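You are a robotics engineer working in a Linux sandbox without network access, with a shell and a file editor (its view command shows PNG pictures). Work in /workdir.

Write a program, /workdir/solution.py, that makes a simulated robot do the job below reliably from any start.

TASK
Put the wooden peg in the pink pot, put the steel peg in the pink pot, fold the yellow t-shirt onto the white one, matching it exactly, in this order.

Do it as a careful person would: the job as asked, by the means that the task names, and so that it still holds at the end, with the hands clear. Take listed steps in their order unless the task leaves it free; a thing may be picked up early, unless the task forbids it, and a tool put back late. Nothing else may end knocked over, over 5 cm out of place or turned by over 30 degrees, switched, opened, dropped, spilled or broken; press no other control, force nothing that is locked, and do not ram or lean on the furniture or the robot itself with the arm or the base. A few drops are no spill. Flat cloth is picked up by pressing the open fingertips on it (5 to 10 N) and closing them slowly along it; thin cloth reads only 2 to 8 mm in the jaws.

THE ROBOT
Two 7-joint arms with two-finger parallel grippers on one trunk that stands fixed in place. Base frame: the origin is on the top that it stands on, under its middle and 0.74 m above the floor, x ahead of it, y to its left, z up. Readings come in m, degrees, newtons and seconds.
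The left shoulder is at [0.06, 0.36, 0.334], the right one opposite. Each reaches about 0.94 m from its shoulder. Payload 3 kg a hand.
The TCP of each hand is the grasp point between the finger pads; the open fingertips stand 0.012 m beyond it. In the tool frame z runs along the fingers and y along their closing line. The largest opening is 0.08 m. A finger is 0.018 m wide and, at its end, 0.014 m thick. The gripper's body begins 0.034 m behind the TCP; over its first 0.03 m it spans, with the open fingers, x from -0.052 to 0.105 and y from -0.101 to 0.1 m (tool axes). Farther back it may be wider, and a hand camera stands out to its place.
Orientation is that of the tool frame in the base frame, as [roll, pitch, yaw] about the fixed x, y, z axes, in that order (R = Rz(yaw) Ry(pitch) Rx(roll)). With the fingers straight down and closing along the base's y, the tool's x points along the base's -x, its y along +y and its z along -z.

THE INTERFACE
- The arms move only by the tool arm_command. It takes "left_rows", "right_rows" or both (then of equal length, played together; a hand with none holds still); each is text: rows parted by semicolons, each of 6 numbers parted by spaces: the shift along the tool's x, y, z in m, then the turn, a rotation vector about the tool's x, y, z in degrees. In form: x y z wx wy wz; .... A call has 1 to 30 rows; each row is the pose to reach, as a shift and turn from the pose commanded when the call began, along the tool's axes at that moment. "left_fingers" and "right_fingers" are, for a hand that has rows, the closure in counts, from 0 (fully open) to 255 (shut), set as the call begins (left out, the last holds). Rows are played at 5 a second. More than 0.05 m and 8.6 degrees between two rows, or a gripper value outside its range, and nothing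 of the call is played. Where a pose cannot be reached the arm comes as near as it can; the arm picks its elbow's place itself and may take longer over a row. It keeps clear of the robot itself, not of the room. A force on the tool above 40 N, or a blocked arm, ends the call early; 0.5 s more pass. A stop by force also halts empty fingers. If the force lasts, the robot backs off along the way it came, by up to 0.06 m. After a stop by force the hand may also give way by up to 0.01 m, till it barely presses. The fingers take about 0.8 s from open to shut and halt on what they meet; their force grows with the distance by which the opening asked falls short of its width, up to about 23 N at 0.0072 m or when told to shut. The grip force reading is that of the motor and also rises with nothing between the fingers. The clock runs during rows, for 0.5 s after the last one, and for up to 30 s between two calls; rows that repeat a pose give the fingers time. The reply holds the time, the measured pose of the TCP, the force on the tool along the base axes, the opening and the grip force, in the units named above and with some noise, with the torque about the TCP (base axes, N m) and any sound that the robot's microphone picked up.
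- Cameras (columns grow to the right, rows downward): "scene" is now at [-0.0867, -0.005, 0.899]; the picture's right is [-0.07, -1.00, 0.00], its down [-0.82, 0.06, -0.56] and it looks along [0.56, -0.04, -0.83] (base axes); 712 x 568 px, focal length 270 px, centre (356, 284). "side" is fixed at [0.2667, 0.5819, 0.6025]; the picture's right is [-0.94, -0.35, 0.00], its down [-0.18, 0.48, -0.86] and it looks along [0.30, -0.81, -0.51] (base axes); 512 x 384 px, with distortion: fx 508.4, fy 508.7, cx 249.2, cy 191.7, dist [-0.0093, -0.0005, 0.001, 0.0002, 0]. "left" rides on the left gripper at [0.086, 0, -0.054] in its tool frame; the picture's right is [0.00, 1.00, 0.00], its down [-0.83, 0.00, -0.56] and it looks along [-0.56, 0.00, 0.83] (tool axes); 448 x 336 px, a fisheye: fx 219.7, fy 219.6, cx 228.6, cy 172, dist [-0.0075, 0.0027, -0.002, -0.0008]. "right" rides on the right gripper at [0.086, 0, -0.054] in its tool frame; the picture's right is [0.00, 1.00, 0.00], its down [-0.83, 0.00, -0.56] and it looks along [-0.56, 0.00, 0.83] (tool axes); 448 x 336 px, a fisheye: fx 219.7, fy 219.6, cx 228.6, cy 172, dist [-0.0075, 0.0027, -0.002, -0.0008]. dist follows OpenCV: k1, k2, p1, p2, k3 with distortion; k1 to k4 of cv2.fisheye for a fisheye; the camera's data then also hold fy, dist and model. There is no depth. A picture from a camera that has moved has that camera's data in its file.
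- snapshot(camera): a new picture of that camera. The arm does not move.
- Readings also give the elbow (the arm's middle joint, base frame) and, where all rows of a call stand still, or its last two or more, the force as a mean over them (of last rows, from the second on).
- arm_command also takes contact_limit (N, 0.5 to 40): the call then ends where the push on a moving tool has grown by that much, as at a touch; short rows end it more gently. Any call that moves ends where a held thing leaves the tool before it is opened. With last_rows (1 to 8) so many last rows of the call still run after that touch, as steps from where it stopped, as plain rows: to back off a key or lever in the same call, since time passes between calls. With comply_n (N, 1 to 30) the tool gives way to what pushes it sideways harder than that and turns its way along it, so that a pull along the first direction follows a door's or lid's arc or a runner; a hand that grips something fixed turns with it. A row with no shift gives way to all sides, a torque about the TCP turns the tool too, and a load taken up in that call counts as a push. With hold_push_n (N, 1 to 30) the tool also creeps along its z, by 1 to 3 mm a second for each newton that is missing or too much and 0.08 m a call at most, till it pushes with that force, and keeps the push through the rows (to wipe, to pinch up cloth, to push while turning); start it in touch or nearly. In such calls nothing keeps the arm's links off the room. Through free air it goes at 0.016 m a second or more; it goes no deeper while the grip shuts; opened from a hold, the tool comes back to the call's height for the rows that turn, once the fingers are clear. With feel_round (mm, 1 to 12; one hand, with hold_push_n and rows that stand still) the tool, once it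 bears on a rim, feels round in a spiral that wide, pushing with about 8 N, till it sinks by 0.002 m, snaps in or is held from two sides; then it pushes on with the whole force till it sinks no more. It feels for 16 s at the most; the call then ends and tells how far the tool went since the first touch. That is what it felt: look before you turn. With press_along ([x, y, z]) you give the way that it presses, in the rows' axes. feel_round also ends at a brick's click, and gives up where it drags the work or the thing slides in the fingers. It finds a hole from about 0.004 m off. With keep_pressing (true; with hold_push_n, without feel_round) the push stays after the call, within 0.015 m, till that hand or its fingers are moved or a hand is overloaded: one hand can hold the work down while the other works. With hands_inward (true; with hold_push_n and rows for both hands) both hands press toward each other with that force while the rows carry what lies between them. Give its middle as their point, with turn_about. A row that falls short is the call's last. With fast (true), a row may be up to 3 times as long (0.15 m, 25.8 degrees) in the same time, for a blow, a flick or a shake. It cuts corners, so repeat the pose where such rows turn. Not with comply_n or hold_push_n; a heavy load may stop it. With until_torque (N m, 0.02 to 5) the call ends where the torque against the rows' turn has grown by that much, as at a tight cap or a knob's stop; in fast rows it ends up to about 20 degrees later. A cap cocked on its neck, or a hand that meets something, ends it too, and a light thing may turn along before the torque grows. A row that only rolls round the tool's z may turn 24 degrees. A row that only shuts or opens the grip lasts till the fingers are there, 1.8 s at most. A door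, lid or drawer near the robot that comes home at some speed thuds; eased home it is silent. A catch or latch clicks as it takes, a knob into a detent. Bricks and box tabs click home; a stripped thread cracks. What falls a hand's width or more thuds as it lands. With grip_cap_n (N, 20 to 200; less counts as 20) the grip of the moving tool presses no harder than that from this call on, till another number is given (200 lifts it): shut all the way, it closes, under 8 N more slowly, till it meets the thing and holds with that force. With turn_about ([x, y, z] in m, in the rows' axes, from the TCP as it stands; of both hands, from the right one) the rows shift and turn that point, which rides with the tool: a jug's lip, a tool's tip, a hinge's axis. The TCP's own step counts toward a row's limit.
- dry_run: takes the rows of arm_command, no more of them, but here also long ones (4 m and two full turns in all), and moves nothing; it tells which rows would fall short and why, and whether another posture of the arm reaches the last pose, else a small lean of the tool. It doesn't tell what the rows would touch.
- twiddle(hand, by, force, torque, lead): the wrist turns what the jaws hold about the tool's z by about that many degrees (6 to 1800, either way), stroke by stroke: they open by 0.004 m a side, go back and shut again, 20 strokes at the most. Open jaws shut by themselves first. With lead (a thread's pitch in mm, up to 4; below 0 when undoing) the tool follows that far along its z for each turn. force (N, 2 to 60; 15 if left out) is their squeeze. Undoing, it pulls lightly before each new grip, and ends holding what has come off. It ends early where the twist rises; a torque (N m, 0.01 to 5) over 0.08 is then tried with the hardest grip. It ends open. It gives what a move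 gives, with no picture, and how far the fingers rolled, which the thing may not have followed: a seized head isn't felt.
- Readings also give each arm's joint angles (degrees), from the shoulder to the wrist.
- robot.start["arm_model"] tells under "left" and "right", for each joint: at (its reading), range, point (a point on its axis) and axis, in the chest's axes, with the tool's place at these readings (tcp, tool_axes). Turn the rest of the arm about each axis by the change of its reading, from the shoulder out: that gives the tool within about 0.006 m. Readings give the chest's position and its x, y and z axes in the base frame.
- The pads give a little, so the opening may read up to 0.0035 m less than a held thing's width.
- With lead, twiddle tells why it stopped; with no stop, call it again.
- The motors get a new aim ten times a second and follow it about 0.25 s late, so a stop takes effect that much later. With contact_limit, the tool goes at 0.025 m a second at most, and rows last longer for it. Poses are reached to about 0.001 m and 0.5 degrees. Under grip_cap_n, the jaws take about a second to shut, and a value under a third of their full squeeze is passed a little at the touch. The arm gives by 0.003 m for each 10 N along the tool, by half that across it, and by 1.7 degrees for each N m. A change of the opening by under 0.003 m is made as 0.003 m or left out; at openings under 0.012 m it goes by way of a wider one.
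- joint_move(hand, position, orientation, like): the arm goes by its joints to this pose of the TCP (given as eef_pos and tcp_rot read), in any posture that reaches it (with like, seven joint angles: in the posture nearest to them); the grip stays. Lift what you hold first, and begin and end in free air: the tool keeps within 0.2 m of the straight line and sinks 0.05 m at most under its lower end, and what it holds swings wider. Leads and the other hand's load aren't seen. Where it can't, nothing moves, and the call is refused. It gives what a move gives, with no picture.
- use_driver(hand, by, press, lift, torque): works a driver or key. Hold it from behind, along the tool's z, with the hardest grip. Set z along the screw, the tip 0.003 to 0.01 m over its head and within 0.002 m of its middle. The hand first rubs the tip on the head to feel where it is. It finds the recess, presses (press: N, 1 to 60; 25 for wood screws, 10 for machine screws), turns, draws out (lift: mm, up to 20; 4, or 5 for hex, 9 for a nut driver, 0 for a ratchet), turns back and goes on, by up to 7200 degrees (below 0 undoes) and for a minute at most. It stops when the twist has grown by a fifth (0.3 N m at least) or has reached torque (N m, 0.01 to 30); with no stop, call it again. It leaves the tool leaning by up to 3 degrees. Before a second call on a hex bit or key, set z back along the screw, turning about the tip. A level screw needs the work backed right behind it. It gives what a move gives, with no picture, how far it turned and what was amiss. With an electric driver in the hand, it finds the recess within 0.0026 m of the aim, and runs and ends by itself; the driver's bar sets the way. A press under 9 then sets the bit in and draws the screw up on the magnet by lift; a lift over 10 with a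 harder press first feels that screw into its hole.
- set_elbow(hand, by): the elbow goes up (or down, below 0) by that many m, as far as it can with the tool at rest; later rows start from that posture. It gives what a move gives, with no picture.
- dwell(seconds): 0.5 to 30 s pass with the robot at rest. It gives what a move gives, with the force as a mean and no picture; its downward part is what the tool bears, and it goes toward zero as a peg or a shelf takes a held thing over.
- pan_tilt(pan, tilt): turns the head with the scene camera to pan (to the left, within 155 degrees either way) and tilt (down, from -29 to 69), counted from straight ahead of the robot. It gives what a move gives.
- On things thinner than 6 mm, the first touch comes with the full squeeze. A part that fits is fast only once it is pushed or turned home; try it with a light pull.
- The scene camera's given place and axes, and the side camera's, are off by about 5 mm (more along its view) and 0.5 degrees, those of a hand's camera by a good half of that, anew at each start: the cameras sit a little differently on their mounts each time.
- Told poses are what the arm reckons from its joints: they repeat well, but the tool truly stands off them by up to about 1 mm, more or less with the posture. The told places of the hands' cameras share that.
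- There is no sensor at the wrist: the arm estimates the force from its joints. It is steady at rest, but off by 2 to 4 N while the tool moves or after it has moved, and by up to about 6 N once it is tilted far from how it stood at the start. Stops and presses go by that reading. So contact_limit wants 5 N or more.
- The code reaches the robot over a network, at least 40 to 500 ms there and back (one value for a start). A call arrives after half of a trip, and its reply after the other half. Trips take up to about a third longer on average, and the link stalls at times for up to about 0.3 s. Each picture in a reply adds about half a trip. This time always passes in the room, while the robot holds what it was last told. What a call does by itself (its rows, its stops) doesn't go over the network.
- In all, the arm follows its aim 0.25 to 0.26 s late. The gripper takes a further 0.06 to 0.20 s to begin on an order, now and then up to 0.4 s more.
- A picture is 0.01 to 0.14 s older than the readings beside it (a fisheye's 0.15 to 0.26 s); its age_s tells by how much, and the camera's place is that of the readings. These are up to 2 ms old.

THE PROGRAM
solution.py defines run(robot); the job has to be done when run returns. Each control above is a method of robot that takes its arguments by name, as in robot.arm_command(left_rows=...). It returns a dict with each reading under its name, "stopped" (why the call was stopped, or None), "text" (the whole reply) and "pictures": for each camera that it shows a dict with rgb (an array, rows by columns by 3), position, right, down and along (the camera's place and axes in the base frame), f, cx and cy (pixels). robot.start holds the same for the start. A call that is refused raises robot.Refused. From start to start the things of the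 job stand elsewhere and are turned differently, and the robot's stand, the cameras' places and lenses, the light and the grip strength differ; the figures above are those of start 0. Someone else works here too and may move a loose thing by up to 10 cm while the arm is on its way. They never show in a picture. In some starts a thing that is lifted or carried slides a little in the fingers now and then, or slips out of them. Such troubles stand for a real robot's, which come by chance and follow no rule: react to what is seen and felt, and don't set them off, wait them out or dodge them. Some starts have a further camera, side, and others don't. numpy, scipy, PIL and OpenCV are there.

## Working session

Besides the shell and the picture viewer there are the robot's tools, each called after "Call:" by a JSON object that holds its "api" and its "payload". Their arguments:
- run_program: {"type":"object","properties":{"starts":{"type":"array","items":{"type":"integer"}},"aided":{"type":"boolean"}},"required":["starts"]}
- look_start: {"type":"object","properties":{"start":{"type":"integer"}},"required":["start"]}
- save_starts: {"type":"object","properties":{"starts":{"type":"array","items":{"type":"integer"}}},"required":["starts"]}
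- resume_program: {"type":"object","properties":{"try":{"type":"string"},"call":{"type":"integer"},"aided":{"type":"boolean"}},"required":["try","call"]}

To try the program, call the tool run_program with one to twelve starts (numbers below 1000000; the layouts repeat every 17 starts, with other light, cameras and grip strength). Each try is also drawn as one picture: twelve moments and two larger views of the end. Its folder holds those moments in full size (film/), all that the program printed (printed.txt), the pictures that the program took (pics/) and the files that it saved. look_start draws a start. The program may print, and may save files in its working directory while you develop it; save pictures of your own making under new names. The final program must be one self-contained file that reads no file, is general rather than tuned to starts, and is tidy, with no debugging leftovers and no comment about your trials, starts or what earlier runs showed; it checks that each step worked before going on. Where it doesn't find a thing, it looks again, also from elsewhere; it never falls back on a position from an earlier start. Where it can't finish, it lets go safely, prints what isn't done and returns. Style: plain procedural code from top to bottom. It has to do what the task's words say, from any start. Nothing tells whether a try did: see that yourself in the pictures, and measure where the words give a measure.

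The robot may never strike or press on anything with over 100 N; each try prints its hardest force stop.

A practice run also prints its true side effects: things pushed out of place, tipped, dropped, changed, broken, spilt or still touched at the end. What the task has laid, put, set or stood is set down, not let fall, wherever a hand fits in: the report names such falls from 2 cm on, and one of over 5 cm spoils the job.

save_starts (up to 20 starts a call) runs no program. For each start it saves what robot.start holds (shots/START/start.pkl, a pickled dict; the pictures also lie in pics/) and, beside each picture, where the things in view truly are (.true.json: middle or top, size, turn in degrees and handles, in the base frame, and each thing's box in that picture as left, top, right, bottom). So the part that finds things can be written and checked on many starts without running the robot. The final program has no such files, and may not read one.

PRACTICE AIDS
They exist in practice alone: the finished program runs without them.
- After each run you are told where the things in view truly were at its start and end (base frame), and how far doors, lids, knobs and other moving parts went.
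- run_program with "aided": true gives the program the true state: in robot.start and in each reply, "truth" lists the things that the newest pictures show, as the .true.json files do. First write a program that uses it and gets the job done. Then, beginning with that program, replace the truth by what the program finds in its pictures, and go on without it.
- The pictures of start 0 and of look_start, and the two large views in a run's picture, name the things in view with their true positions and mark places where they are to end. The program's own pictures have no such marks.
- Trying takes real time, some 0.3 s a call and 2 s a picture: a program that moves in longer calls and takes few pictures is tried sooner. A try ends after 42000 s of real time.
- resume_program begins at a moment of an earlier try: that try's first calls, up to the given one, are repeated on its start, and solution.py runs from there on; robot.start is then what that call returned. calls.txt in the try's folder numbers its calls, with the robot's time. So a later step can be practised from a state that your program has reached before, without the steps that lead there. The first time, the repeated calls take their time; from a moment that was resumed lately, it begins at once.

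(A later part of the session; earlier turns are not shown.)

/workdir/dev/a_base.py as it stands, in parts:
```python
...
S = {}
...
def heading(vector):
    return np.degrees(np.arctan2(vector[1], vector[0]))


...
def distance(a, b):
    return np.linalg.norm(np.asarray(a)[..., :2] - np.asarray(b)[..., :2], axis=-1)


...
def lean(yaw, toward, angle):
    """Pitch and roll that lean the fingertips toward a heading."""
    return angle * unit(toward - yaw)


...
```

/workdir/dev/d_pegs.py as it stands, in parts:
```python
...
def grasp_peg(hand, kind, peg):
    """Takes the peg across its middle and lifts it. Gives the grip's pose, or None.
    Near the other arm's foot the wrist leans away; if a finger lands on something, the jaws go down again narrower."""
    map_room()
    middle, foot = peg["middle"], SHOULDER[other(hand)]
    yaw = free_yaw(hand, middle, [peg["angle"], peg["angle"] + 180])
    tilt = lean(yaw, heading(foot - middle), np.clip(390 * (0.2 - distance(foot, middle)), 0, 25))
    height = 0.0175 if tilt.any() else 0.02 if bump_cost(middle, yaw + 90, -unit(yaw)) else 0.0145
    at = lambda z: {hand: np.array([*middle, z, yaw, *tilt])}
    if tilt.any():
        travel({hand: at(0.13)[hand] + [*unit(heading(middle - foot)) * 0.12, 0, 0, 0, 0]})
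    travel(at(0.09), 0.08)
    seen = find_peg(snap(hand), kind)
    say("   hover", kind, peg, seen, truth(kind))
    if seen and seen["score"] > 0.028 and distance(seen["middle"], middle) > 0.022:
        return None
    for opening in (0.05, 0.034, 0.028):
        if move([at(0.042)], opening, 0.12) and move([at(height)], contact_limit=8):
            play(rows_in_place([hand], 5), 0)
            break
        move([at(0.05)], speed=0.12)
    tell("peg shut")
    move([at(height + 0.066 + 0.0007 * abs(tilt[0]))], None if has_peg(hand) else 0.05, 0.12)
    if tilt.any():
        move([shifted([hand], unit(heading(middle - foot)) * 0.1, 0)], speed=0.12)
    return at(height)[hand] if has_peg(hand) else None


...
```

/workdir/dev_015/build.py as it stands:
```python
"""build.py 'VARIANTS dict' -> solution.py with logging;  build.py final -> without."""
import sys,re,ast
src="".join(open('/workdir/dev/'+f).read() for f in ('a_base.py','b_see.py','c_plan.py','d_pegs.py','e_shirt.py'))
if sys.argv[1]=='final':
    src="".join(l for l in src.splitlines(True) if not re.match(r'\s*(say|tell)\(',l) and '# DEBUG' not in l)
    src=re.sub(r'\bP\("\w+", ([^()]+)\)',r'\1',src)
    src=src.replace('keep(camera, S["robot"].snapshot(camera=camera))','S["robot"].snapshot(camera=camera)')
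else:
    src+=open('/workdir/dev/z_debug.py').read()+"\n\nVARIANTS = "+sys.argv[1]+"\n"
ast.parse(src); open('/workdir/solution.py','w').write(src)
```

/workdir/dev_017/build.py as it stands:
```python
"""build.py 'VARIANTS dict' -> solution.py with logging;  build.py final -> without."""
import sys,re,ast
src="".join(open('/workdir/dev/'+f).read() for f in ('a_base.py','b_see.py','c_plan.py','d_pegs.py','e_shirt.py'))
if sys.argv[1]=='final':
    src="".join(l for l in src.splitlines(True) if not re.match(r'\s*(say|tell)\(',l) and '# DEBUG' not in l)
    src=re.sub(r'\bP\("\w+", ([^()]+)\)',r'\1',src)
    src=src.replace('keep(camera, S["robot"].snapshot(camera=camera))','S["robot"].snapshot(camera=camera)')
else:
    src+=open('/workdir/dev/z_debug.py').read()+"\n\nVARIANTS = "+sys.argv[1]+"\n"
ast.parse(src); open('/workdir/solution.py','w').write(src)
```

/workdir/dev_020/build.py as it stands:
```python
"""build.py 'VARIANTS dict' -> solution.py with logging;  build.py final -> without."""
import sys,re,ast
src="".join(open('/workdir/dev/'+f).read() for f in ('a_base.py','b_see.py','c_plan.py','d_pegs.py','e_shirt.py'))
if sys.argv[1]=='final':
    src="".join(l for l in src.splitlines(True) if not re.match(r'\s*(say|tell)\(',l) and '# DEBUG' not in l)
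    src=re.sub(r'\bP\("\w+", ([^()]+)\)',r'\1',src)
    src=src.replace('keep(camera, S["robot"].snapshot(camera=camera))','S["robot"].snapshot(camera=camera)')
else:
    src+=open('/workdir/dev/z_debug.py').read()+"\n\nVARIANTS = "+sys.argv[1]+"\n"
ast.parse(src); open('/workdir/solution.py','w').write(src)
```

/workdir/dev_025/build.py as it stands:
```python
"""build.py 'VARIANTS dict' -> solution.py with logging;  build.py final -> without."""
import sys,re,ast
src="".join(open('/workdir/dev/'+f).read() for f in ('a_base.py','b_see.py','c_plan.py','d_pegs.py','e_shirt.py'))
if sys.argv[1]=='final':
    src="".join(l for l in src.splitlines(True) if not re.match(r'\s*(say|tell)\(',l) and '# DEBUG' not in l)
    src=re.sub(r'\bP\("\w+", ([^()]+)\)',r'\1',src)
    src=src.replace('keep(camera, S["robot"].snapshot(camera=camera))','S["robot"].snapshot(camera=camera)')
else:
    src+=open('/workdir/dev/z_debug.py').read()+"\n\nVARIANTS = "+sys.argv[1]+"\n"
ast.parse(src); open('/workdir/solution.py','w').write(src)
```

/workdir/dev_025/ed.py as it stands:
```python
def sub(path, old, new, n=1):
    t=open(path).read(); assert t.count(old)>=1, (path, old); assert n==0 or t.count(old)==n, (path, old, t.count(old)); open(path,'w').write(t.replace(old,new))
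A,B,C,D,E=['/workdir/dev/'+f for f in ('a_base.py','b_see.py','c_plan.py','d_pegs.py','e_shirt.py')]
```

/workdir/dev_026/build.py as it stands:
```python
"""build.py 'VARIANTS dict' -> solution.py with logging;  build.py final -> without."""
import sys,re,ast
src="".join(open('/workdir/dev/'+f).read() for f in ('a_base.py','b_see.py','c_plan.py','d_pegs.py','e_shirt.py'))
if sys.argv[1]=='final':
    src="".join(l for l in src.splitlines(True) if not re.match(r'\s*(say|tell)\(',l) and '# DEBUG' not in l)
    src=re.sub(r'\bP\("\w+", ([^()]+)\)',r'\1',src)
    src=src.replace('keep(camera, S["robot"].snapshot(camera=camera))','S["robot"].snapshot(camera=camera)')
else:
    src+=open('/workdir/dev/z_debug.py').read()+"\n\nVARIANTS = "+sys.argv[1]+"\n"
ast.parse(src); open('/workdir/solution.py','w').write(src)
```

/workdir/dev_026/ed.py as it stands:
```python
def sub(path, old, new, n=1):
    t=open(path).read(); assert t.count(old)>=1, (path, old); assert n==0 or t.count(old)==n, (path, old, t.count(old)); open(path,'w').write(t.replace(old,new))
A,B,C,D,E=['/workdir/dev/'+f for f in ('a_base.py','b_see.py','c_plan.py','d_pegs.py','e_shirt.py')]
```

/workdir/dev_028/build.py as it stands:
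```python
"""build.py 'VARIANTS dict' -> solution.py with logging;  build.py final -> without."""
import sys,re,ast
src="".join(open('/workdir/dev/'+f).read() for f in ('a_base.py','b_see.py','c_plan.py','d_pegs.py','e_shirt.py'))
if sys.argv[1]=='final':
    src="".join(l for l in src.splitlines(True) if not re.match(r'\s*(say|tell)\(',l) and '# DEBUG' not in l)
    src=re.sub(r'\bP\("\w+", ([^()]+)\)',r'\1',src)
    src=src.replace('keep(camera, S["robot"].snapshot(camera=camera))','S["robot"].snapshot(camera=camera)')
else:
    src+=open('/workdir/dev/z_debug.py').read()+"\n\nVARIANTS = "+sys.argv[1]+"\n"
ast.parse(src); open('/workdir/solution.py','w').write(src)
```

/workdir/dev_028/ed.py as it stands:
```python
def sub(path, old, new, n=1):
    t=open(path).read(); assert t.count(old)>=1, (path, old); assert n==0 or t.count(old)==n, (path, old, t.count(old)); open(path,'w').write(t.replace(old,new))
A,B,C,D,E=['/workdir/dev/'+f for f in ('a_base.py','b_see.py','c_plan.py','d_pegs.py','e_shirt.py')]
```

```bash
cd /workdir; sed -n 10,22p runs/028_start270/calls.txt
```

```text
10 23.9 s arm_command
11 25.7 s arm_command
12 28.0 s arm_command
13 29.5 s arm_command
14 34.5 s arm_command
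15 34.9 s snapshot
16 37.6 s arm_command
17 38.1 s snapshot
18 41.1 s arm_command
19 41.5 s snapshot
20 47.7 s arm_command
21 49.2 s arm_command
22 49.6 s snapshot
```

Call:
{"api": "resume_program", "payload": {"try": "028_start270", "call": 18, "aided": true}}

```text
start 270: the program ran to its end; ended at 268 s after 118 calls; force stops 1, the hardest at 40 N; side effects: none; picture: runs/035_start270/film.png
truly, at the start (base frame, m): wooden peg middle [0.219, -0.171, 0.008], turned 38.0 degrees; pink pot middle [0.083, -0.096, 0.025], turned 38.0 degrees; steel peg middle [0.151, -0.259, 0.008], turned 45.0 degrees; yellow t-shirt middle [0.338, 0.102, 0.032], its own corners (two of the hem, then the upper outer ends) [[0.397, 0.049, 0.001], [0.34, 0.094, 0.001], [0.372, 0.206, 0.001], [0.322, 0.009, 0.001]], the middle of its top edge [0.294, 0.177, 0.005], 20% lying open; folded white t-shirt middle [0.636, 0.349, 0.031], turned 46.0 degrees; folded blue t-shirt middle [0.634, 0.346, 0.01], turned 44.0 degrees
truly, at the end (base frame, m): wooden peg middle [0.134, -0.223, 0.008], turned 38.0 degrees; pink pot middle [0.086, -0.101, 0.025], turned 39.0 degrees; steel peg middle [0.151, -0.259, 0.008], turned 45.0 degrees; yellow t-shirt middle [0.338, 0.102, 0.032], its own corners (two of the hem, then the upper outer ends) [[0.397, 0.049, 0.001], [0.34, 0.094, 0.001], [0.372, 0.206, 0.001], [0.322, 0.009, 0.001]], the middle of its top edge [0.294, 0.177, 0.005], 20% lying open; folded white t-shirt middle [0.636, 0.349, 0.031], turned 46.0 degrees; folded blue t-shirt middle [0.634, 0.346, 0.01], turned 44.0 degrees; blue washing trug middle [0.457, 0.617, 0.043], turned -45.0 degrees
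Stopped: the wooden peg could not be put in the pot
Not done: put the wooden peg in the pot; put the steel peg in the pot; fold the yellow shirt; match it to the white one
```

```bash
cd /workdir; cut -c1-170 runs/035_start270/log.txt
```

```text
#1#2   fit {middle:[0.628 0.354] angle:-43 score:0.112} 0.300 0.965 0.058
   unwind left [41 4 34 140 25 46 55] [41 3 34 140 25 46 55]
#3survey left {middle:[0.628 0.354] angle:-43 score:0.112} {middle:[0.080 -0.093] covered:0.000} 1 {centre:[0.083 -0.096 0.025] yaw:38 tilt:0}
#4#5   hover wooden {middle:[0.130 -0.222] angle:36 score:0.066} {middle:[0.140 -0.222] angle:36 score:0.049} {centre:[0.134 -0.223 0.008] yaw:38 tilt:0}
   resync left [0.000 -0.0010 0.014 0.100 -0.013 -0.242] stopped in row 1 (left hand): the force on the tool changed by as much as was asked; the commanded pose now lies 
   resync left [-0.000 -0.000 0.014 0.100 -0.013 -0.242] stopped in row 1 (left hand): the force on the tool changed by as much as was asked; the commanded pose now lies 
   resync left [0.000 0.0010 0.015 0.000 -0.113 0.258] stopped in row 1 (left hand): the force on the tool changed by as much as was asked; the commanded pose now lies on
[peg shut] t=82.9 real=210 | l 0.129 -0.221 0.050 -144 16 9 F[-1.0, 1.4, -0.7] w0.0280 | r 0.440 -0.537 0.300 -0 0 0 F[1.4, 1.2, -0.1] w0.0800
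#6   in pot? wooden False {middle:[0.079 -0.093] covered:0.000} 0.000 {centre:[0.134 -0.223 0.008] yaw:38 tilt:0}
#7#8   hover wooden {middle:[0.130 -0.222] angle:36 score:0.066} {middle:[0.140 -0.222] angle:42 score:0.051} {centre:[0.134 -0.223 0.008] yaw:38 tilt:0}
   resync left [-0.000 0.000 0.015 -0.200 0.087 -0.042] stopped in row 1 (left hand): the force on the tool changed by as much as was asked; the commanded pose now lies o
   resync left [-0.000 -0.000 0.014 0.300 0.087 -0.042] stopped in row 1 (left hand): the force on the tool changed by as much as was asked; the commanded pose now lies o
   resync left [-0.000 -0.0010 0.014 -0.200 0.087 -0.042] stopped in row 1 (left hand): the force on the tool changed by as much as was asked; the commanded pose now lies
[peg shut] t=116.0 real=300 | l 0.130 -0.221 0.050 -144 15 8 F[-0.5, 0.9, -0.8] w0.0280 | r 0.440 -0.537 0.300 -0 0 0 F[1.8, 1.7, -0.5] w0.0800
#9   in pot? wooden False {middle:[0.080 -0.094] covered:0.000} 0.000 {centre:[0.134 -0.223 0.008] yaw:38 tilt:0}
#10#11   hover wooden {middle:[0.130 -0.222] angle:36 score:0.065} {middle:[0.140 -0.222] angle:36 score:0.051} {centre:[0.134 -0.223 0.008] yaw:38 tilt:0}
   resync left [-0.000 -0.000 0.014 0.200 -0.213 -0.142] stopped in row 1 (left hand): the force on the tool changed by as much as was asked; the commanded pose now lies 
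   resync left [0.0010 -0.000 0.014 -0.400 0.187 0.058] stopped in row 1 (left hand): the force on the tool changed by as much as was asked; the commanded pose now lies o
   resync left [-0.0010 0.0010 0.014 0.000 -0.313 0.058] stopped in row 1 (left hand): the force on the tool changed by as much as was asked; the commanded pose now lies 
[peg shut] t=149.4 real=388 | l 0.130 -0.222 0.049 -144 16 9 F[-0.8, -0.2, -1.0] w0.0280 | r 0.440 -0.537 0.300 -0 0 0 F[0.7, -0.3, -0.8] w0.0800
#12   in pot? wooden False {middle:[0.080 -0.095] covered:0.000} 0.000 {centre:[0.134 -0.223 0.008] yaw:38 tilt:0}
#13#14   hover wooden {middle:[0.128 -0.224] angle:36 score:0.064} {middle:[0.138 -0.222] angle:36 score:0.049} {centre:[0.134 -0.223 0.008] yaw:38 tilt:0}
   resync left [0.000 -0.000 0.015 0.400 0.104 -0.416] stopped in row 1 (left hand): the force on the tool changed by as much as was asked; the commanded pose now lies on
   resync left [0.0010 0.000 0.016 -0.300 0.204 0.584] stopped in row 1 (left hand): the force on the tool passed its limit at 40 N (the readings are from after the stop)
   resync left [-0.000 -0.000 0.015 -0.000 -0.296 -0.316] stopped in row 1 (left hand): the force on the tool changed by as much as was asked; the commanded pose now lies
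[peg shut] t=182.2 real=476 | l 0.128 -0.224 0.049 -144 17 9 F[-1.2, -0.1, -0.6] w0.0280 | r 0.440 -0.537 0.300 -0 0 0 F[0.7, 0.0, -0.5] w0.0800
#15   in pot? wooden False {middle:[0.081 -0.096] covered:0.000} 0.000 {centre:[0.134 -0.223 0.008] yaw:38 tilt:0}
#16#17   hover wooden {middle:[0.130 -0.222] angle:36 score:0.065} {middle:[0.140 -0.222] angle:42 score:0.051} {centre:[0.134 -0.223 0.008] yaw:38 tilt:0}
   resync left [-0.000 -0.0010 0.014 0.000 0.387 0.158] stopped in row 1 (left hand): the force on the tool changed by as much as was asked; the commanded pose now lies o
   resync left [0.000 0.000 0.014 0.100 -0.213 -0.242] stopped in row 1 (left hand): the force on the tool changed by as much as was asked; the commanded pose now lies on
   resync left [-0.000 -0.0010 0.014 0.100 0.087 -0.142] stopped in row 1 (left hand): the force on the tool changed by as much as was asked; the commanded pose now lies 
[peg shut] t=216.4 real=585 | l 0.129 -0.221 0.050 -144 16 9 F[-0.2, 0.7, -1.9] w0.0280 | r 0.440 -0.537 0.300 -0 0 0 F[1.5, 0.3, -0.6] w0.0800
   unwind left [113 1.500 -38 142 32 44 56] [67 1.600 8 142 30 45 58]
#18   in pot? wooden False {middle:[0.082 -0.097] covered:0.000} 0.000 {centre:[0.134 -0.223 0.008] yaw:38 tilt:0}
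#19#20   hover wooden {middle:[0.130 -0.222] angle:36 score:0.064} {middle:[0.140 -0.222] angle:36 score:0.051} {centre:[0.134 -0.223 0.008] yaw:38 tilt:0}
   resync left [0.0010 -0.0010 0.013 0.200 -0.313 -0.242] stopped in row 1 (left hand): the force on the tool changed by as much as was asked; the commanded pose now lies
   resync left [-0.000 0.000 0.014 -0.300 0.287 0.158] stopped in row 1 (left hand): the force on the tool changed by as much as was asked; the commanded pose now lies on
   resync left [0.000 -0.0010 0.013 0.100 -0.113 -0.242] stopped in row 1 (left hand): the force on the tool changed by as much as was asked; the commanded pose now lies 
[peg shut] t=252.8 real=705 | l 0.129 -0.221 0.049 -144 16 8 F[-1.1, -0.1, -0.7] w0.0280 | r 0.440 -0.537 0.300 -0 0 0 F[0.3, 1.1, -0.8] w0.0800
#21   in pot? wooden False {middle:[0.082 -0.099] covered:0.000} 0.000 {centre:[0.134 -0.223 0.008] yaw:38 tilt:0}
TROUBLE the wooden peg could not be put in the pot Traceback (most recent call last):
  File "solution.py", line 1197, in run
    below = put_peg(hand, kind, cams, below)
  File "solution.py", line 784, in put_peg
    raise RuntimeError("the %s peg could not be put in the pot" % kind)
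RuntimeError: the wooden peg could not be put in the pot

   unwind left [44 -25 -38 145 -18 57 25] [5 -20 0.100 145 0.000 55 11]
[end] t=267.9 real=751 | l 0.478 0.323 0.299 6 -0 0 F[0.0, 0.8, 0.7] w0.0800 | r 0.479 -0.323 0.301 -0 0 0 F[0.2, -0.8, -0.9] w0.0800
```

```bash
cd /workdir; python3 - <<'E'
exec(open('/workdir/dev/ed.py').read())
sub(D,'''    Near the other arm's foot the wrist leans away; if a finger lands on something, the jaws go down again narrower."""''',
'''    Near the other arm's foot the wrist leans away, but not onto the pot. If a finger lands on something, the jaws go down narrower."""''')
sub(D,'''    height = 0.0175 if tilt.any()''','''    if tilt.any() and distance(S["pot"]["middle"], middle) < 0.165:
        tilt[1] = lean(yaw, heading(S["pot"]["middle"] - middle), 6)[1]
    height = 0.0175 if tilt.any()''')
sub(D,'for opening in (0.05, 0.034, 0.028):','for opening in (0.05, 0.032):')
E
python3 dev/build.py '{"all":{"pegs_only":True}}'
```

```text
(no output)
```

Call:
{"api": "resume_program", "payload": {"try": "028_start270", "call": 18, "aided": true}}

```text
start 270: the program ran to its end; ended at 146 s after 49 calls; force stops 0; side effects: none; picture: runs/036_start270/film.png
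truly, at the start (base frame, m): wooden peg middle [0.219, -0.171, 0.008], turned 38.0 degrees; pink pot middle [0.083, -0.096, 0.025], turned 38.0 degrees; steel peg middle [0.151, -0.259, 0.008], turned 45.0 degrees; yellow t-shirt middle [0.338, 0.102, 0.032], its own corners (two of the hem, then the upper outer ends) [[0.397, 0.049, 0.001], [0.34, 0.094, 0.001], [0.372, 0.206, 0.001], [0.322, 0.009, 0.001]], the middle of its top edge [0.294, 0.177, 0.005], 20% lying open; folded white t-shirt middle [0.636, 0.349, 0.031], turned 46.0 degrees; folded blue t-shirt middle [0.634, 0.346, 0.01], turned 44.0 degrees
truly, at the end (base frame, m): wooden peg middle [0.082, -0.108, 0.012], turned -13.0 degrees; pink pot middle [0.084, -0.095, 0.025], turned 38.0 degrees; steel peg middle [0.089, -0.08, 0.012], turned -19.0 degrees; yellow t-shirt middle [0.338, 0.102, 0.032], its own corners (two of the hem, then the upper outer ends) [[0.397, 0.049, 0.001], [0.34, 0.094, 0.001], [0.372, 0.206, 0.001], [0.322, 0.009, 0.001]], the middle of its top edge [0.294, 0.177, 0.005], 20% lying open
```

```bash
cd /workdir; cut -c1-190 runs/036_start270/log.txt
```

```text
#1#2   fit {middle:[0.628 0.354] angle:-43 score:0.114} 0.311 0.965 0.058
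   unwind left [41 2.900 34 140 26 46 55] [41 3 34 140 26 46 55]
#3survey left {middle:[0.628 0.354] angle:-43 score:0.114} {middle:[0.080 -0.092] covered:0.000} 1 {centre:[0.083 -0.096 0.025] yaw:38 tilt:0}
#4#5   hover wooden {middle:[0.130 -0.222] angle:36 score:0.065} {middle:[0.140 -0.222] angle:36 score:0.050} {centre:[0.134 -0.223 0.008] yaw:38 tilt:0}
   resync left [0.0010 -0.0010 0.016 0.000 -0.013 0.201] stopped in row 1 (left hand): the force on the tool changed by as much as was asked; the commanded pose now lies on the row's line, a
[peg shut] t=78.3 real=115 | l 0.129 -0.221 0.017 -144 16 -6 F[-0.9, 0.5, -0.1] w0.0160 | r 0.441 -0.538 0.300 -0 -0 0 F[1.0, 1.7, 0.4] w0.0800
#6   over {middle:[0.080 -0.092] covered:0.000} {middle:[0.085 -0.100] covered:0.0010} {centre:[0.083 -0.096 0.025] yaw:38 tilt:0} {centre:[0.084 -0.093 0.086] yaw:-24 tilt:15} {centre:[0.15
[peg down] t=89.8 real=157 | l 0.079 -0.091 0.032 -204 0 -0 F[-0.6, 0.2, 0.7] w0.0160 | r 0.441 -0.538 0.300 -0 -0 0 F[0.9, 1.5, 0.4] w0.0800
   unwind left [36 6 39 136 20 49 51] [52 6 22 136 23 50 49]
#7   in pot? wooden True {middle:[0.080 -0.092] covered:0.0009} 0.000 {centre:[0.083 -0.098 0.012] yaw:-29 tilt:0}
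#8#9   hover steel {middle:[0.148 -0.256] angle:42 score:0.036} {middle:[0.168 -0.252] angle:54 score:0.032} {centre:[0.151 -0.259 0.008] yaw:46 tilt:0}
[peg shut] t=121.6 real=252 | l 0.148 -0.256 0.017 -138 25 4 F[-0.1, 0.9, 0.6] w0.0160 | r 0.441 -0.538 0.300 -0 -0 0 F[0.8, 1.4, -0.8] w0.0800
#10   over {middle:[0.080 -0.092] covered:0.0009} {middle:[0.085 -0.100] covered:0.0007} {centre:[0.083 -0.096 0.025] yaw:38 tilt:0} {centre:[0.083 -0.098 0.012] yaw:-29 tilt:0} {centre:[0.0
   resync left [-0.000 -0.000 0.020 0.200 -0.000 0.200] stopped in row 2 (left hand): the force on the tool changed by as much as was asked; the commanded pose now lies on the row's line, as
[peg down] t=133.0 real=298 | l 0.080 -0.092 0.058 -204 -0 0 F[-1.2, 0.1, 1.6] w0.0160 | r 0.441 -0.538 0.300 -0 -0 0 F[0.7, 1.3, -1.0] w0.0800
   unwind left [35 7 40 136 20 49 52] [49 6 26 136 22 50 50]
#11   in pot? steel True {middle:[0.081 -0.092] covered:0.0018} 0.0009 {centre:[0.089 -0.080 0.012] yaw:-19 tilt:90}
```

```bash
cd /workdir; python3 dev/build.py final; cp solution.py dev/final_037.py; rm -rf dev_037; cp -r dev dev_037; grep -n "say(\|tell(\|P(\"\|DEBUG\|truth\|keep(\|open(" solution.py; awk 'length>140{print FILENAME": "FNR}' solution.py; python3 -m pyflakes solution.py 2>&1 | head; wc -l solution.py; sed -n '/^def take_fold/,/^def return_pile/p' solution.py
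```

```text
python3.13: No module named pyflakes
1178 solution.py
def take_fold(packet, bite, floor=0.0):
    """Pinches the folded shirt near both ends of its fold."""
    middle, angle = packet["middle"], packet["angle"]
    points = local(packet["points"], middle, angle)
    across = wrap(angle, 180) + 90
    edges = [placed([span(points, 0, t)[0], t], middle, angle) for t in (PACKET_GRIP, -PACKET_GRIP)]
    edges = dict(zip(HANDS, sorted(edges, key=lambda edge: -edge @ unit(across))))
    return pinch(edges, angle, outward_yaws(across), bite + 0.021, bite, floor + 0.004)


def has_all_layers():
    """A thin pinch has missed the sides that are folded in, and they would fall open."""
    return min(map(jaws, HANDS)) > 0.0044


def draw_back(packet):
    """Draws the folded shirt along the table to where it is out of the pile's way. Gives its middle and heading there."""
    for _ in range(3):
        fold = packet["middle"] - unit(packet["angle"]) * packet["size"][0] / 2
        place, angle = resting_place(fold, packet["angle"])
        if distance(place, fold) < 0.02:
            return packet["middle"], packet["angle"]
        ends = [pair(place + unit(angle) * 0.012, angle + 90, PACKET_GRIP, z) for z in (0.03, 0.024)]
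        drawn = take_fold(packet, 0.03) and carry([shifted(HANDS, unit(packet["angle"]) * -0.02, 0.014), *ends], 0.15)
        let_go(HANDS, unit(angle) * -0.02, 0.045)
        if drawn:
            return place + unit(angle) * 0.11, angle
        packet = see_packet(packet["middle"], packet["angle"])
    raise RuntimeError("the folded shirt could not be drawn out of the pile's way")


def push_pile(pile, goal, tilt):
    """Slides the pile with the open fingertips against the long side of its lowest shirt."""
    way = heading(goal["middle"] - pile["middle"])
    side = np.sign(np.sin(np.radians(pile["angle"] - way)))
    hand = best_hand(S["home"]["middle"])
    travel({other(hand): parked(other(hand))})

    def at(part, angle, gap, z):
        place = placed([0, side * (PILE_SIZE[1] / 2 + gap)], pile["middle"] + (goal["middle"] - pile["middle"]) * part, angle)
        return {hand: [*place, z, wound(hand, angle + 90 * side, S["home"]["middle"]), -tilt, 0]}

    along = pile["angle"] + np.clip(wrap(way + 90 * side - pile["angle"]), -20, 20)
    z = 0.0165
    travel(at(0, pile["angle"], 0.05, 0.16), 0.08)
    if move([at(0, pile["angle"], 0.042, 0.04)]) and move([at(0, pile["angle"], 0.04, z)], speed=0.06):
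        way_there = [at(part, angle, 0.013, z) for part, angle in ((0, pile["angle"]), (0.2, along), (0.8, along))]
        move(way_there + [at(1, goal["angle"], 0.013, z + 0.001)], speed=0.08)
    back = unit(goal["angle"] + 90 * side) * 0.025
    move([shifted([hand], back, 0.006), shifted([hand], 2 * back, 0.15)])


def see_pile(place):
    pile = need(search(find_pile, "left", place, 0.42), "the pile was not found")
    return pile


def lay_on(pile, packet):
    """Hangs the pinched shirt by its fold and lays it on the pile, collar first, which turns it front up."""
    length = packet["size"][0]
    hang, touch, end = length - FOLD_BITE + 0.015, -0.132, length / 2 - FOLD_BITE + 0.02
    at = lambda s, z: pair(pile["middle"] + unit(pile["angle"]) * s, pile["angle"] + 90, PACKET_GRIP, PILE_TOP + TIP + z)
    lift = [eased(shifted(HANDS, unit(packet["angle"]) * s, z)) for s, z in ((0.03, 0.1), (0.11, 0.21), (0.13, 0.27))]
    bulge = 0.014
    down = [at(touch, hang), at((touch + end) / 2 + bulge, hang / 2 + bulge), at(end - 0.015, 0.035), at(end, 0.016)]
    if carry(lift + [at(touch - 0.02, hang + 0.04)], 0.15) and carry(down, 0.12):
        let_go(HANDS, unit(pile["angle"]) * 0.02, 0.05)


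def matches(packet, pile):
    """Whether the shirt lies front up and square on the pile, neither over its edges nor short of them."""
    low, high = np.percentile(local(packet["points"], pile["middle"], pile["angle"]), [0.05, 99.95], axis=0)
    over = np.concatenate([high, -low]) - np.tile(PILE_SIZE / 2, 2)
    return packet["neat"] and packet["print"] > 0.0005 and over.max() < 0.015 and over.min() > -0.025


def stack(packet):
    """Brings the pile within reach of both hands, lays the shirt on it and pushes it back. True if the shirt matches it."""
    home = pile = S["home"] = see_pile(S["pile"]["middle"])
    map_room()
    goal = stacking_place(home, SIDE[best_hand(home["middle"])])
    lane = pile_mask(home["middle"], home["angle"]) | pile_mask(goal["middle"], goal["angle"])
    map_room(morph(hull_mask(GRID[lane]), cv2.MORPH_DILATE, 0.015))
    place, angle, floor = *draw_back(packet), 0.0
    for _ in range(3):
        if distance(pile["middle"], goal["middle"]) > 0.04:
            push_pile(pile, goal, 15)
            pile = S["away"] = see_pile(goal["middle"])
    for tries_left in (3, 2, 1, 0):
        packet = see_packet(place, angle, floor)
        done = floor > 0 and matches(packet, pile)
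        if done or floor > 0 and not packet["neat"] or not tries_left:
            break
        if take_fold(packet, FOLD_BITE, floor):
            if has_all_layers() or tries_left == 1:
                lay_on(pile, packet)
                place, angle, floor = pile["middle"], pile["angle"] + 180, PILE_TOP
            else:
                let_go(HANDS, unit(angle) * -0.025, 0.05)
        put_down()
    return_pile(pile, packet)
    return done


def return_pile(pile, packet):
```

Call:
{"api": "run_program", "payload": {"starts": [294,295,296,297,298,299,300,301,302,303,304,305]}}

```text
start 294: the program ran to its end; ended at 349 s after 142 calls; force stops 0; side effects: none; picture: runs/037_start294/film.png
truly, at the start (base frame, m): wooden peg middle [0.612, -0.142, 0.008], turned 103.0 degrees; pink pot middle [0.467, -0.243, 0.025], turned -39.0 degrees; steel peg middle [0.609, -0.268, 0.008], turned 94.0 degrees; yellow t-shirt middle [0.523, 0.179, 0.032], its own corners (two of the hem, then the upper outer ends) [[0.444, 0.175, 0.001], [0.516, 0.183, 0.001], [0.572, 0.081, 0.001], [0.468, 0.256, 0.001]], the middle of its top edge [0.607, 0.157, 0.005], 20% lying open
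truly, at the end (base frame, m): wooden peg middle [0.468, -0.243, 0.012], turned 103.0 degrees; pink pot middle [0.467, -0.243, 0.025], turned -39.0 degrees; steel peg middle [0.467, -0.241, 0.028], turned -169.0 degrees; yellow t-shirt middle [0.571, 0.55, 0.055], its own corners (two of the hem, then the upper outer ends) [[0.507, 0.507, 0.062], [0.497, 0.6, 0.055], [0.542, 0.604, 0.056], [0.544, 0.456, 0.056]], the middle of its top edge [0.448, 0.552, 0.043], 28% lying open; folded white t-shirt middle [0.551, 0.547, 0.031], turned 93.0 degrees; folded blue t-shirt middle [0.549, 0.542, 0.01], turned 92.0 degrees
Done.

start 295: the program ran to its end; ended at 301 s after 131 calls; force stops 0; side effects: none; picture: runs/037_start295/film.png
truly, at the start (base frame, m): wooden peg middle [0.652, -0.125, 0.008], turned -101.0 degrees; pink pot middle [0.491, -0.21, 0.025], turned 76.0 degrees; steel peg middle [0.623, -0.309, 0.008], turned 17.0 degrees; yellow t-shirt middle [0.517, 0.161, 0.032], its own corners (two of the hem, then the upper outer ends) [[0.596, 0.165, 0.001], [0.524, 0.157, 0.001], [0.468, 0.259, 0.001], [0.572, 0.084, 0.001]], the middle of its top edge [0.433, 0.183, 0.005], 20% lying open
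truly, at the end (base frame, m): wooden peg middle [0.492, -0.211, 0.012], turned -101.0 degrees; pink pot middle [0.491, -0.21, 0.025], turned 76.0 degrees; steel peg middle [0.493, -0.211, 0.028], turned -12.0 degrees; yellow t-shirt middle [0.562, 0.545, 0.056], its own corners (two of the hem, then the upper outer ends) [[0.488, 0.5, 0.05], [0.486, 0.595, 0.055], [0.533, 0.575, 0.054], [0.535, 0.492, 0.053]], the middle of its top edge [0.451, 0.506, 0.043], 27% lying open; folded white t-shirt middle [0.552, 0.553, 0.031], turned 91.0 degrees; folded blue t-shirt middle [0.552, 0.549, 0.01], turned 90.0 degrees; blue washing trug middle [0.265, 0.606, 0.043], turned 0.0 degrees
Done.

start 296: the program ran to its end; ended at 343 s after 133 calls; force stops 0; side effects: none; picture: runs/037_start296/film.png
truly, at the start (base frame, m): wooden peg middle [0.645, -0.139, 0.008], turned 1.0 degrees; pink pot middle [0.507, -0.194, 0.025], turned -15.0 degrees; steel peg middle [0.62, -0.25, 0.008], turned 90.0 degrees; yellow t-shirt middle [0.517, 0.161, 0.032], its own corners (two of the hem, then the upper outer ends) [[0.596, 0.165, 0.001], [0.524, 0.157, 0.001], [0.468, 0.259, 0.001], [0.572, 0.084, 0.001]], the middle of its top edge [0.433, 0.183, 0.005], 20% lying open
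truly, at the end (base frame, m): wooden peg middle [0.508, -0.195, 0.012], turned 4.0 degrees; pink pot middle [0.507, -0.194, 0.025], turned -15.0 degrees; steel peg middle [0.508, -0.192, 0.028], turned 98.0 degrees; yellow t-shirt middle [0.566, 0.561, 0.055], its own corners (two of the hem, then the upper outer ends) [[0.471, 0.519, 0.047], [0.484, 0.598, 0.057], [0.528, 0.614, 0.054], [0.549, 0.498, 0.055]], the middle of its top edge [0.452, 0.559, 0.044], 27% lying open; folded white t-shirt middle [0.55, 0.562, 0.031], turned 88.0 degrees; folded blue t-shirt middle [0.551, 0.561, 0.01], turned 87.0 degrees
Done.

start 297: the program ran to its end; ended at 296 s after 133 calls; force stops 0; side effects: none; picture: runs/037_start297/film.png
truly, at the start (base frame, m): wooden peg middle [0.616, -0.16, 0.008], turned 155.0 degrees; pink pot middle [0.473, -0.251, 0.025], turned -40.0 degrees; steel peg middle [0.654, -0.275, 0.008], turned 90.0 degrees; yellow t-shirt middle [0.517, 0.161, 0.032], its own corners (two of the hem, then the upper outer ends) [[0.596, 0.165, 0.001], [0.524, 0.157, 0.001], [0.468, 0.259, 0.001], [0.572, 0.084, 0.001]], the middle of its top edge [0.433, 0.183, 0.005], 20% lying open
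truly, at the end (base frame, m): wooden peg middle [0.473, -0.252, 0.012], turned 156.0 degrees; pink pot middle [0.473, -0.251, 0.025], turned -40.0 degrees; steel peg middle [0.472, -0.255, 0.028], turned -114.0 degrees; yellow t-shirt middle [0.564, 0.526, 0.055], its own corners (two of the hem, then the upper outer ends) [[0.484, 0.459, 0.046], [0.477, 0.569, 0.05], [0.52, 0.574, 0.062], [0.531, 0.467, 0.057]], the middle of its top edge [0.448, 0.511, 0.043], 27% lying open; folded white t-shirt middle [0.547, 0.532, 0.031], turned 94.0 degrees; folded blue t-shirt middle [0.547, 0.525, 0.01], turned 94.0 degrees
Done.

start 298: the program ran to its end; ended at 312 s after 140 calls; force stops 0; side effects: none; picture: runs/037_start298/film.png
truly, at the start (base frame, m): wooden peg middle [0.645, -0.162, 0.008], turned 172.0 degrees; pink pot middle [0.471, -0.222, 0.025], turned 69.0 degrees; steel peg middle [0.631, -0.299, 0.008], turned -157.0 degrees; yellow t-shirt middle [0.523, 0.179, 0.032], its own corners (two of the hem, then the upper outer ends) [[0.444, 0.175, 0.001], [0.516, 0.183, 0.001], [0.572, 0.081, 0.001], [0.468, 0.256, 0.001]], the middle of its top edge [0.607, 0.157, 0.005], 20% lying open
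truly, at the end (base frame, m): wooden peg middle [0.471, -0.224, 0.012], turned 172.0 degrees; pink pot middle [0.471, -0.222, 0.025], turned 69.0 degrees; steel peg middle [0.471, -0.226, 0.028], turned -97.0 degrees; yellow t-shirt middle [0.566, 0.593, 0.056], its own corners (two of the hem, then the upper outer ends) [[0.47, 0.554, 0.05], [0.475, 0.64, 0.048], [0.529, 0.661, 0.054], [0.561, 0.528, 0.059]], the middle of its top edge [0.45, 0.587, 0.043], 27% lying open; folded white t-shirt middle [0.548, 0.594, 0.031], turned 91.0 degrees; folded blue t-shirt middle [0.547, 0.589, 0.01], turned 90.0 degrees
Done.

start 299: the program ran to its end; ended at 301 s after 133 calls; force stops 0; side effects: none; picture: runs/037_start299/film.png
truly, at the start (base frame, m): wooden peg middle [0.623, -0.132, 0.008], turned -18.0 degrees; pink pot middle [0.494, -0.175, 0.025], turned 61.0 degrees; steel peg middle [0.628, -0.288, 0.008], turned 55.0 degrees; yellow t-shirt middle [0.517, 0.161, 0.032], its own corners (two of the hem, then the upper outer ends) [[0.596, 0.165, 0.001], [0.524, 0.157, 0.001], [0.468, 0.259, 0.001], [0.572, 0.084, 0.001]], the middle of its top edge [0.433, 0.183, 0.005], 20% lying open
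truly, at the end (base frame, m): wooden peg middle [0.497, -0.176, 0.012], turned -17.0 degrees; pink pot middle [0.494, -0.175, 0.025], turned 61.0 degrees; steel peg middle [0.494, -0.171, 0.028], turned 72.0 degrees; yellow t-shirt middle [0.568, 0.55, 0.056], its own corners (two of the hem, then the upper outer ends) [[0.481, 0.493, 0.046], [0.486, 0.597, 0.056], [0.52, 0.596, 0.054], [0.54, 0.486, 0.063]], the middle of its top edge [0.453, 0.548, 0.043], 26% lying open; folded white t-shirt middle [0.548, 0.549, 0.031], turned 90.0 degrees; folded blue t-shirt middle [0.549, 0.546, 0.01], turned 89.0 degrees; blue washing trug middle [0.248, 0.575, 0.043], turned -6.0 degrees
Done.

start 300: the program ran to its end; ended at 293 s after 135 calls; force stops 0; side effects: none; picture: runs/037_start300/film.png
truly, at the start (base frame, m): wooden peg middle [0.649, -0.147, 0.008], turned -18.0 degrees; pink pot middle [0.518, -0.185, 0.025], turned 100.0 degrees; steel peg middle [0.617, -0.302, 0.008], turned -3.0 degrees; yellow t-shirt middle [0.517, 0.161, 0.032], its own corners (two of the hem, then the upper outer ends) [[0.596, 0.165, 0.001], [0.524, 0.157, 0.001], [0.468, 0.259, 0.001], [0.572, 0.084, 0.001]], the middle of its top edge [0.433, 0.183, 0.005], 20% lying open
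truly, at the end (base frame, m): wooden peg middle [0.518, -0.187, 0.012], turned -16.0 degrees; pink pot middle [0.518, -0.185, 0.025], turned 100.0 degrees; steel peg middle [0.517, -0.182, 0.028], turned 71.0 degrees; yellow t-shirt middle [0.558, 0.58, 0.055], its own corners (two of the hem, then the upper outer ends) [[0.468, 0.551, 0.046], [0.493, 0.632, 0.061], [0.516, 0.643, 0.055], [0.524, 0.521, 0.054]], the middle of its top edge [0.444, 0.591, 0.043], 27% lying open; folded white t-shirt middle [0.544, 0.586, 0.031], turned 82.0 degrees; folded blue t-shirt middle [0.546, 0.589, 0.01], turned 81.0 degrees
Done.

start 301: the program ran to its end; ended at 311 s after 142 calls; force stops 0; side effects: none; picture: runs/037_start301/film.png
truly, at the start (base frame, m): wooden peg middle [0.608, -0.166, 0.008], turned 148.0 degrees; pink pot middle [0.485, -0.224, 0.025], turned 111.0 degrees; steel peg middle [0.617, -0.29, 0.008], turned 46.0 degrees; yellow t-shirt middle [0.523, 0.179, 0.032], its own corners (two of the hem, then the upper outer ends) [[0.444, 0.175, 0.001], [0.516, 0.183, 0.001], [0.572, 0.081, 0.001], [0.468, 0.256, 0.001]], the middle of its top edge [0.607, 0.157, 0.005], 20% lying open
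truly, at the end (base frame, m): wooden peg middle [0.486, -0.223, 0.012], turned 149.0 degrees; pink pot middle [0.485, -0.224, 0.025], turned 111.0 degrees; steel peg middle [0.489, -0.225, 0.028], turned 61.0 degrees; yellow t-shirt middle [0.563, 0.549, 0.056], its own corners (two of the hem, then the upper outer ends) [[0.478, 0.522, 0.052], [0.484, 0.59, 0.055], [0.519, 0.628, 0.055], [0.551, 0.501, 0.056]], the middle of its top edge [0.443, 0.531, 0.043], 26% lying open; folded white t-shirt middle [0.547, 0.55, 0.031], turned 91.0 degrees; folded blue t-shirt middle [0.547, 0.546, 0.01], turned 90.0 degrees; blue washing trug middle [0.242, 0.581, 0.043], turned -10.0 degrees
Done.

start 302: the program ran to its end; ended at 339 s after 144 calls; force stops 0; side effects: none; picture: runs/037_start302/film.png
truly, at the start (base frame, m): wooden peg middle [0.607, -0.152, 0.008], turned 179.0 degrees; pink pot middle [0.476, -0.206, 0.025], turned 101.0 degrees; steel peg middle [0.65, -0.306, 0.008], turned 108.0 degrees; yellow t-shirt middle [0.523, 0.179, 0.032], its own corners (two of the hem, then the upper outer ends) [[0.444, 0.175, 0.001], [0.516, 0.183, 0.001], [0.572, 0.081, 0.001], [0.468, 0.256, 0.001]], the middle of its top edge [0.607, 0.157, 0.005], 20% lying open
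truly, at the end (base frame, m): wooden peg middle [0.475, -0.208, 0.012], turned 180.0 degrees; pink pot middle [0.476, -0.206, 0.025], turned 101.0 degrees; steel peg middle [0.474, -0.212, 0.028], turned -91.0 degrees; yellow t-shirt middle [0.573, 0.568, 0.056], its own corners (two of the hem, then the upper outer ends) [[0.512, 0.524, 0.043], [0.49, 0.601, 0.045], [0.544, 0.625, 0.054], [0.534, 0.51, 0.062]], the middle of its top edge [0.446, 0.566, 0.043], 27% lying open; folded white t-shirt middle [0.555, 0.567, 0.031], turned 94.0 degrees; folded blue t-shirt middle [0.554, 0.561, 0.01], turned 93.0 degrees; blue washing trug middle [0.241, 0.579, 0.043], turned 0.0 degrees
Done.

start 303: the program ran to its end; ended at 285 s after 139 calls; force stops 0; side effects: ws pile was pushed out of place; picture: runs/037_start303/film.png
truly, at the start (base frame, m): wooden peg middle [0.645, -0.158, 0.008], turned -138.0 degrees; pink pot middle [0.521, -0.227, 0.025], turned -119.0 degrees; steel peg middle [0.647, -0.284, 0.008], turned 120.0 degrees; yellow t-shirt middle [0.517, 0.161, 0.032], its own corners (two of the hem, then the upper outer ends) [[0.596, 0.165, 0.001], [0.524, 0.157, 0.001], [0.468, 0.259, 0.001], [0.572, 0.084, 0.001]], the middle of its top edge [0.433, 0.183, 0.005], 20% lying open; folded white t-shirt middle [0.552, 0.493, 0.031], turned 95.0 degrees; folded blue t-shirt middle [0.551, 0.487, 0.01], turned 93.0 degrees
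truly, at the end (base frame, m): wooden peg middle [0.521, -0.227, 0.012], turned -137.0 degrees; pink pot middle [0.521, -0.227, 0.025], turned -119.0 degrees; steel peg middle [0.517, -0.23, 0.028], turned 131.0 degrees; yellow t-shirt middle [0.268, -0.073, 0.013], its own corners (two of the hem, then the upper outer ends) [[0.305, 0.019, 0.005], [0.246, 0.021, 0.012], [0.221, -0.029, 0.015], [0.318, -0.084, 0.014]], the middle of its top edge [0.303, 0.019, 0.001], 24% lying open; folded white t-shirt middle [0.372, 0.086, 0.031], turned 37.0 degrees; folded blue t-shirt middle [0.387, 0.082, 0.01], turned 40.0 degrees
Stopped: the pile was not found
Not done: match it to the white one; push the pile back to its place

start 304: the program ran to its end; ended at 480 s after 213 calls; force stops 2, the hardest at 48 N; side effects: none; picture: runs/037_start304/film.png
truly, at the start (base frame, m): wooden peg middle [0.219, -0.171, 0.008], turned 38.0 degrees; pink pot middle [0.083, -0.096, 0.025], turned 38.0 degrees; steel peg middle [0.151, -0.259, 0.008], turned 45.0 degrees; yellow t-shirt middle [0.338, 0.102, 0.032], its own corners (two of the hem, then the upper outer ends) [[0.397, 0.049, 0.001], [0.34, 0.094, 0.001], [0.372, 0.206, 0.001], [0.322, 0.009, 0.001]], the middle of its top edge [0.294, 0.177, 0.005], 20% lying open; folded white t-shirt middle [0.636, 0.349, 0.031], turned 46.0 degrees; folded blue t-shirt middle [0.634, 0.346, 0.01], turned 44.0 degrees
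truly, at the end (base frame, m): wooden peg middle [0.082, -0.098, 0.012], turned -19.0 degrees; pink pot middle [0.084, -0.096, 0.025], turned 38.0 degrees; steel peg middle [0.088, -0.089, 0.027], turned -101.0 degrees; yellow t-shirt middle [0.322, 0.159, 0.01], its own corners (two of the hem, then the upper outer ends) [[0.523, 0.04, 0.014], [0.24, -0.058, 0.013], [0.139, 0.158, 0.007], [0.419, 0.32, 0.004]], the middle of its top edge [0.256, 0.281, 0.002], 74% lying open; folded white t-shirt middle [0.636, 0.349, 0.031], turned 46.0 degrees; folded blue t-shirt middle [0.634, 0.346, 0.01], turned 44.0 degrees; blue washing trug middle [0.457, 0.617, 0.043], turned -45.0 degrees
Stopped: the shirt could not be laid flat
Not done: fold the yellow shirt; match it to the white one

start 305: the program ran to its end; ended at 339 s after 145 calls; force stops 0; side effects: none; picture: runs/037_start305/film.png
truly, at the start (base frame, m): wooden peg middle [0.647, -0.14, 0.008], turned 118.0 degrees; pink pot middle [0.492, -0.207, 0.025], turned 122.0 degrees; steel peg middle [0.629, -0.244, 0.008], turned 25.0 degrees; yellow t-shirt middle [0.523, 0.179, 0.032], its own corners (two of the hem, then the upper outer ends) [[0.444, 0.175, 0.001], [0.516, 0.183, 0.001], [0.572, 0.081, 0.001], [0.468, 0.256, 0.001]], the middle of its top edge [0.607, 0.157, 0.005], 20% lying open
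truly, at the end (base frame, m): wooden peg middle [0.491, -0.205, 0.012], turned 119.0 degrees; pink pot middle [0.492, -0.207, 0.025], turned 122.0 degrees; steel peg middle [0.487, -0.208, 0.028], turned -148.0 degrees; yellow t-shirt middle [0.574, 0.548, 0.056], its own corners (two of the hem, then the upper outer ends) [[0.478, 0.524, 0.05], [0.491, 0.593, 0.047], [0.543, 0.624, 0.054], [0.561, 0.472, 0.055]], the middle of its top edge [0.457, 0.544, 0.043], 25% lying open; folded white t-shirt middle [0.553, 0.551, 0.031], turned 88.0 degrees; folded blue t-shirt middle [0.554, 0.55, 0.01], turned 87.0 degrees
Done.
```

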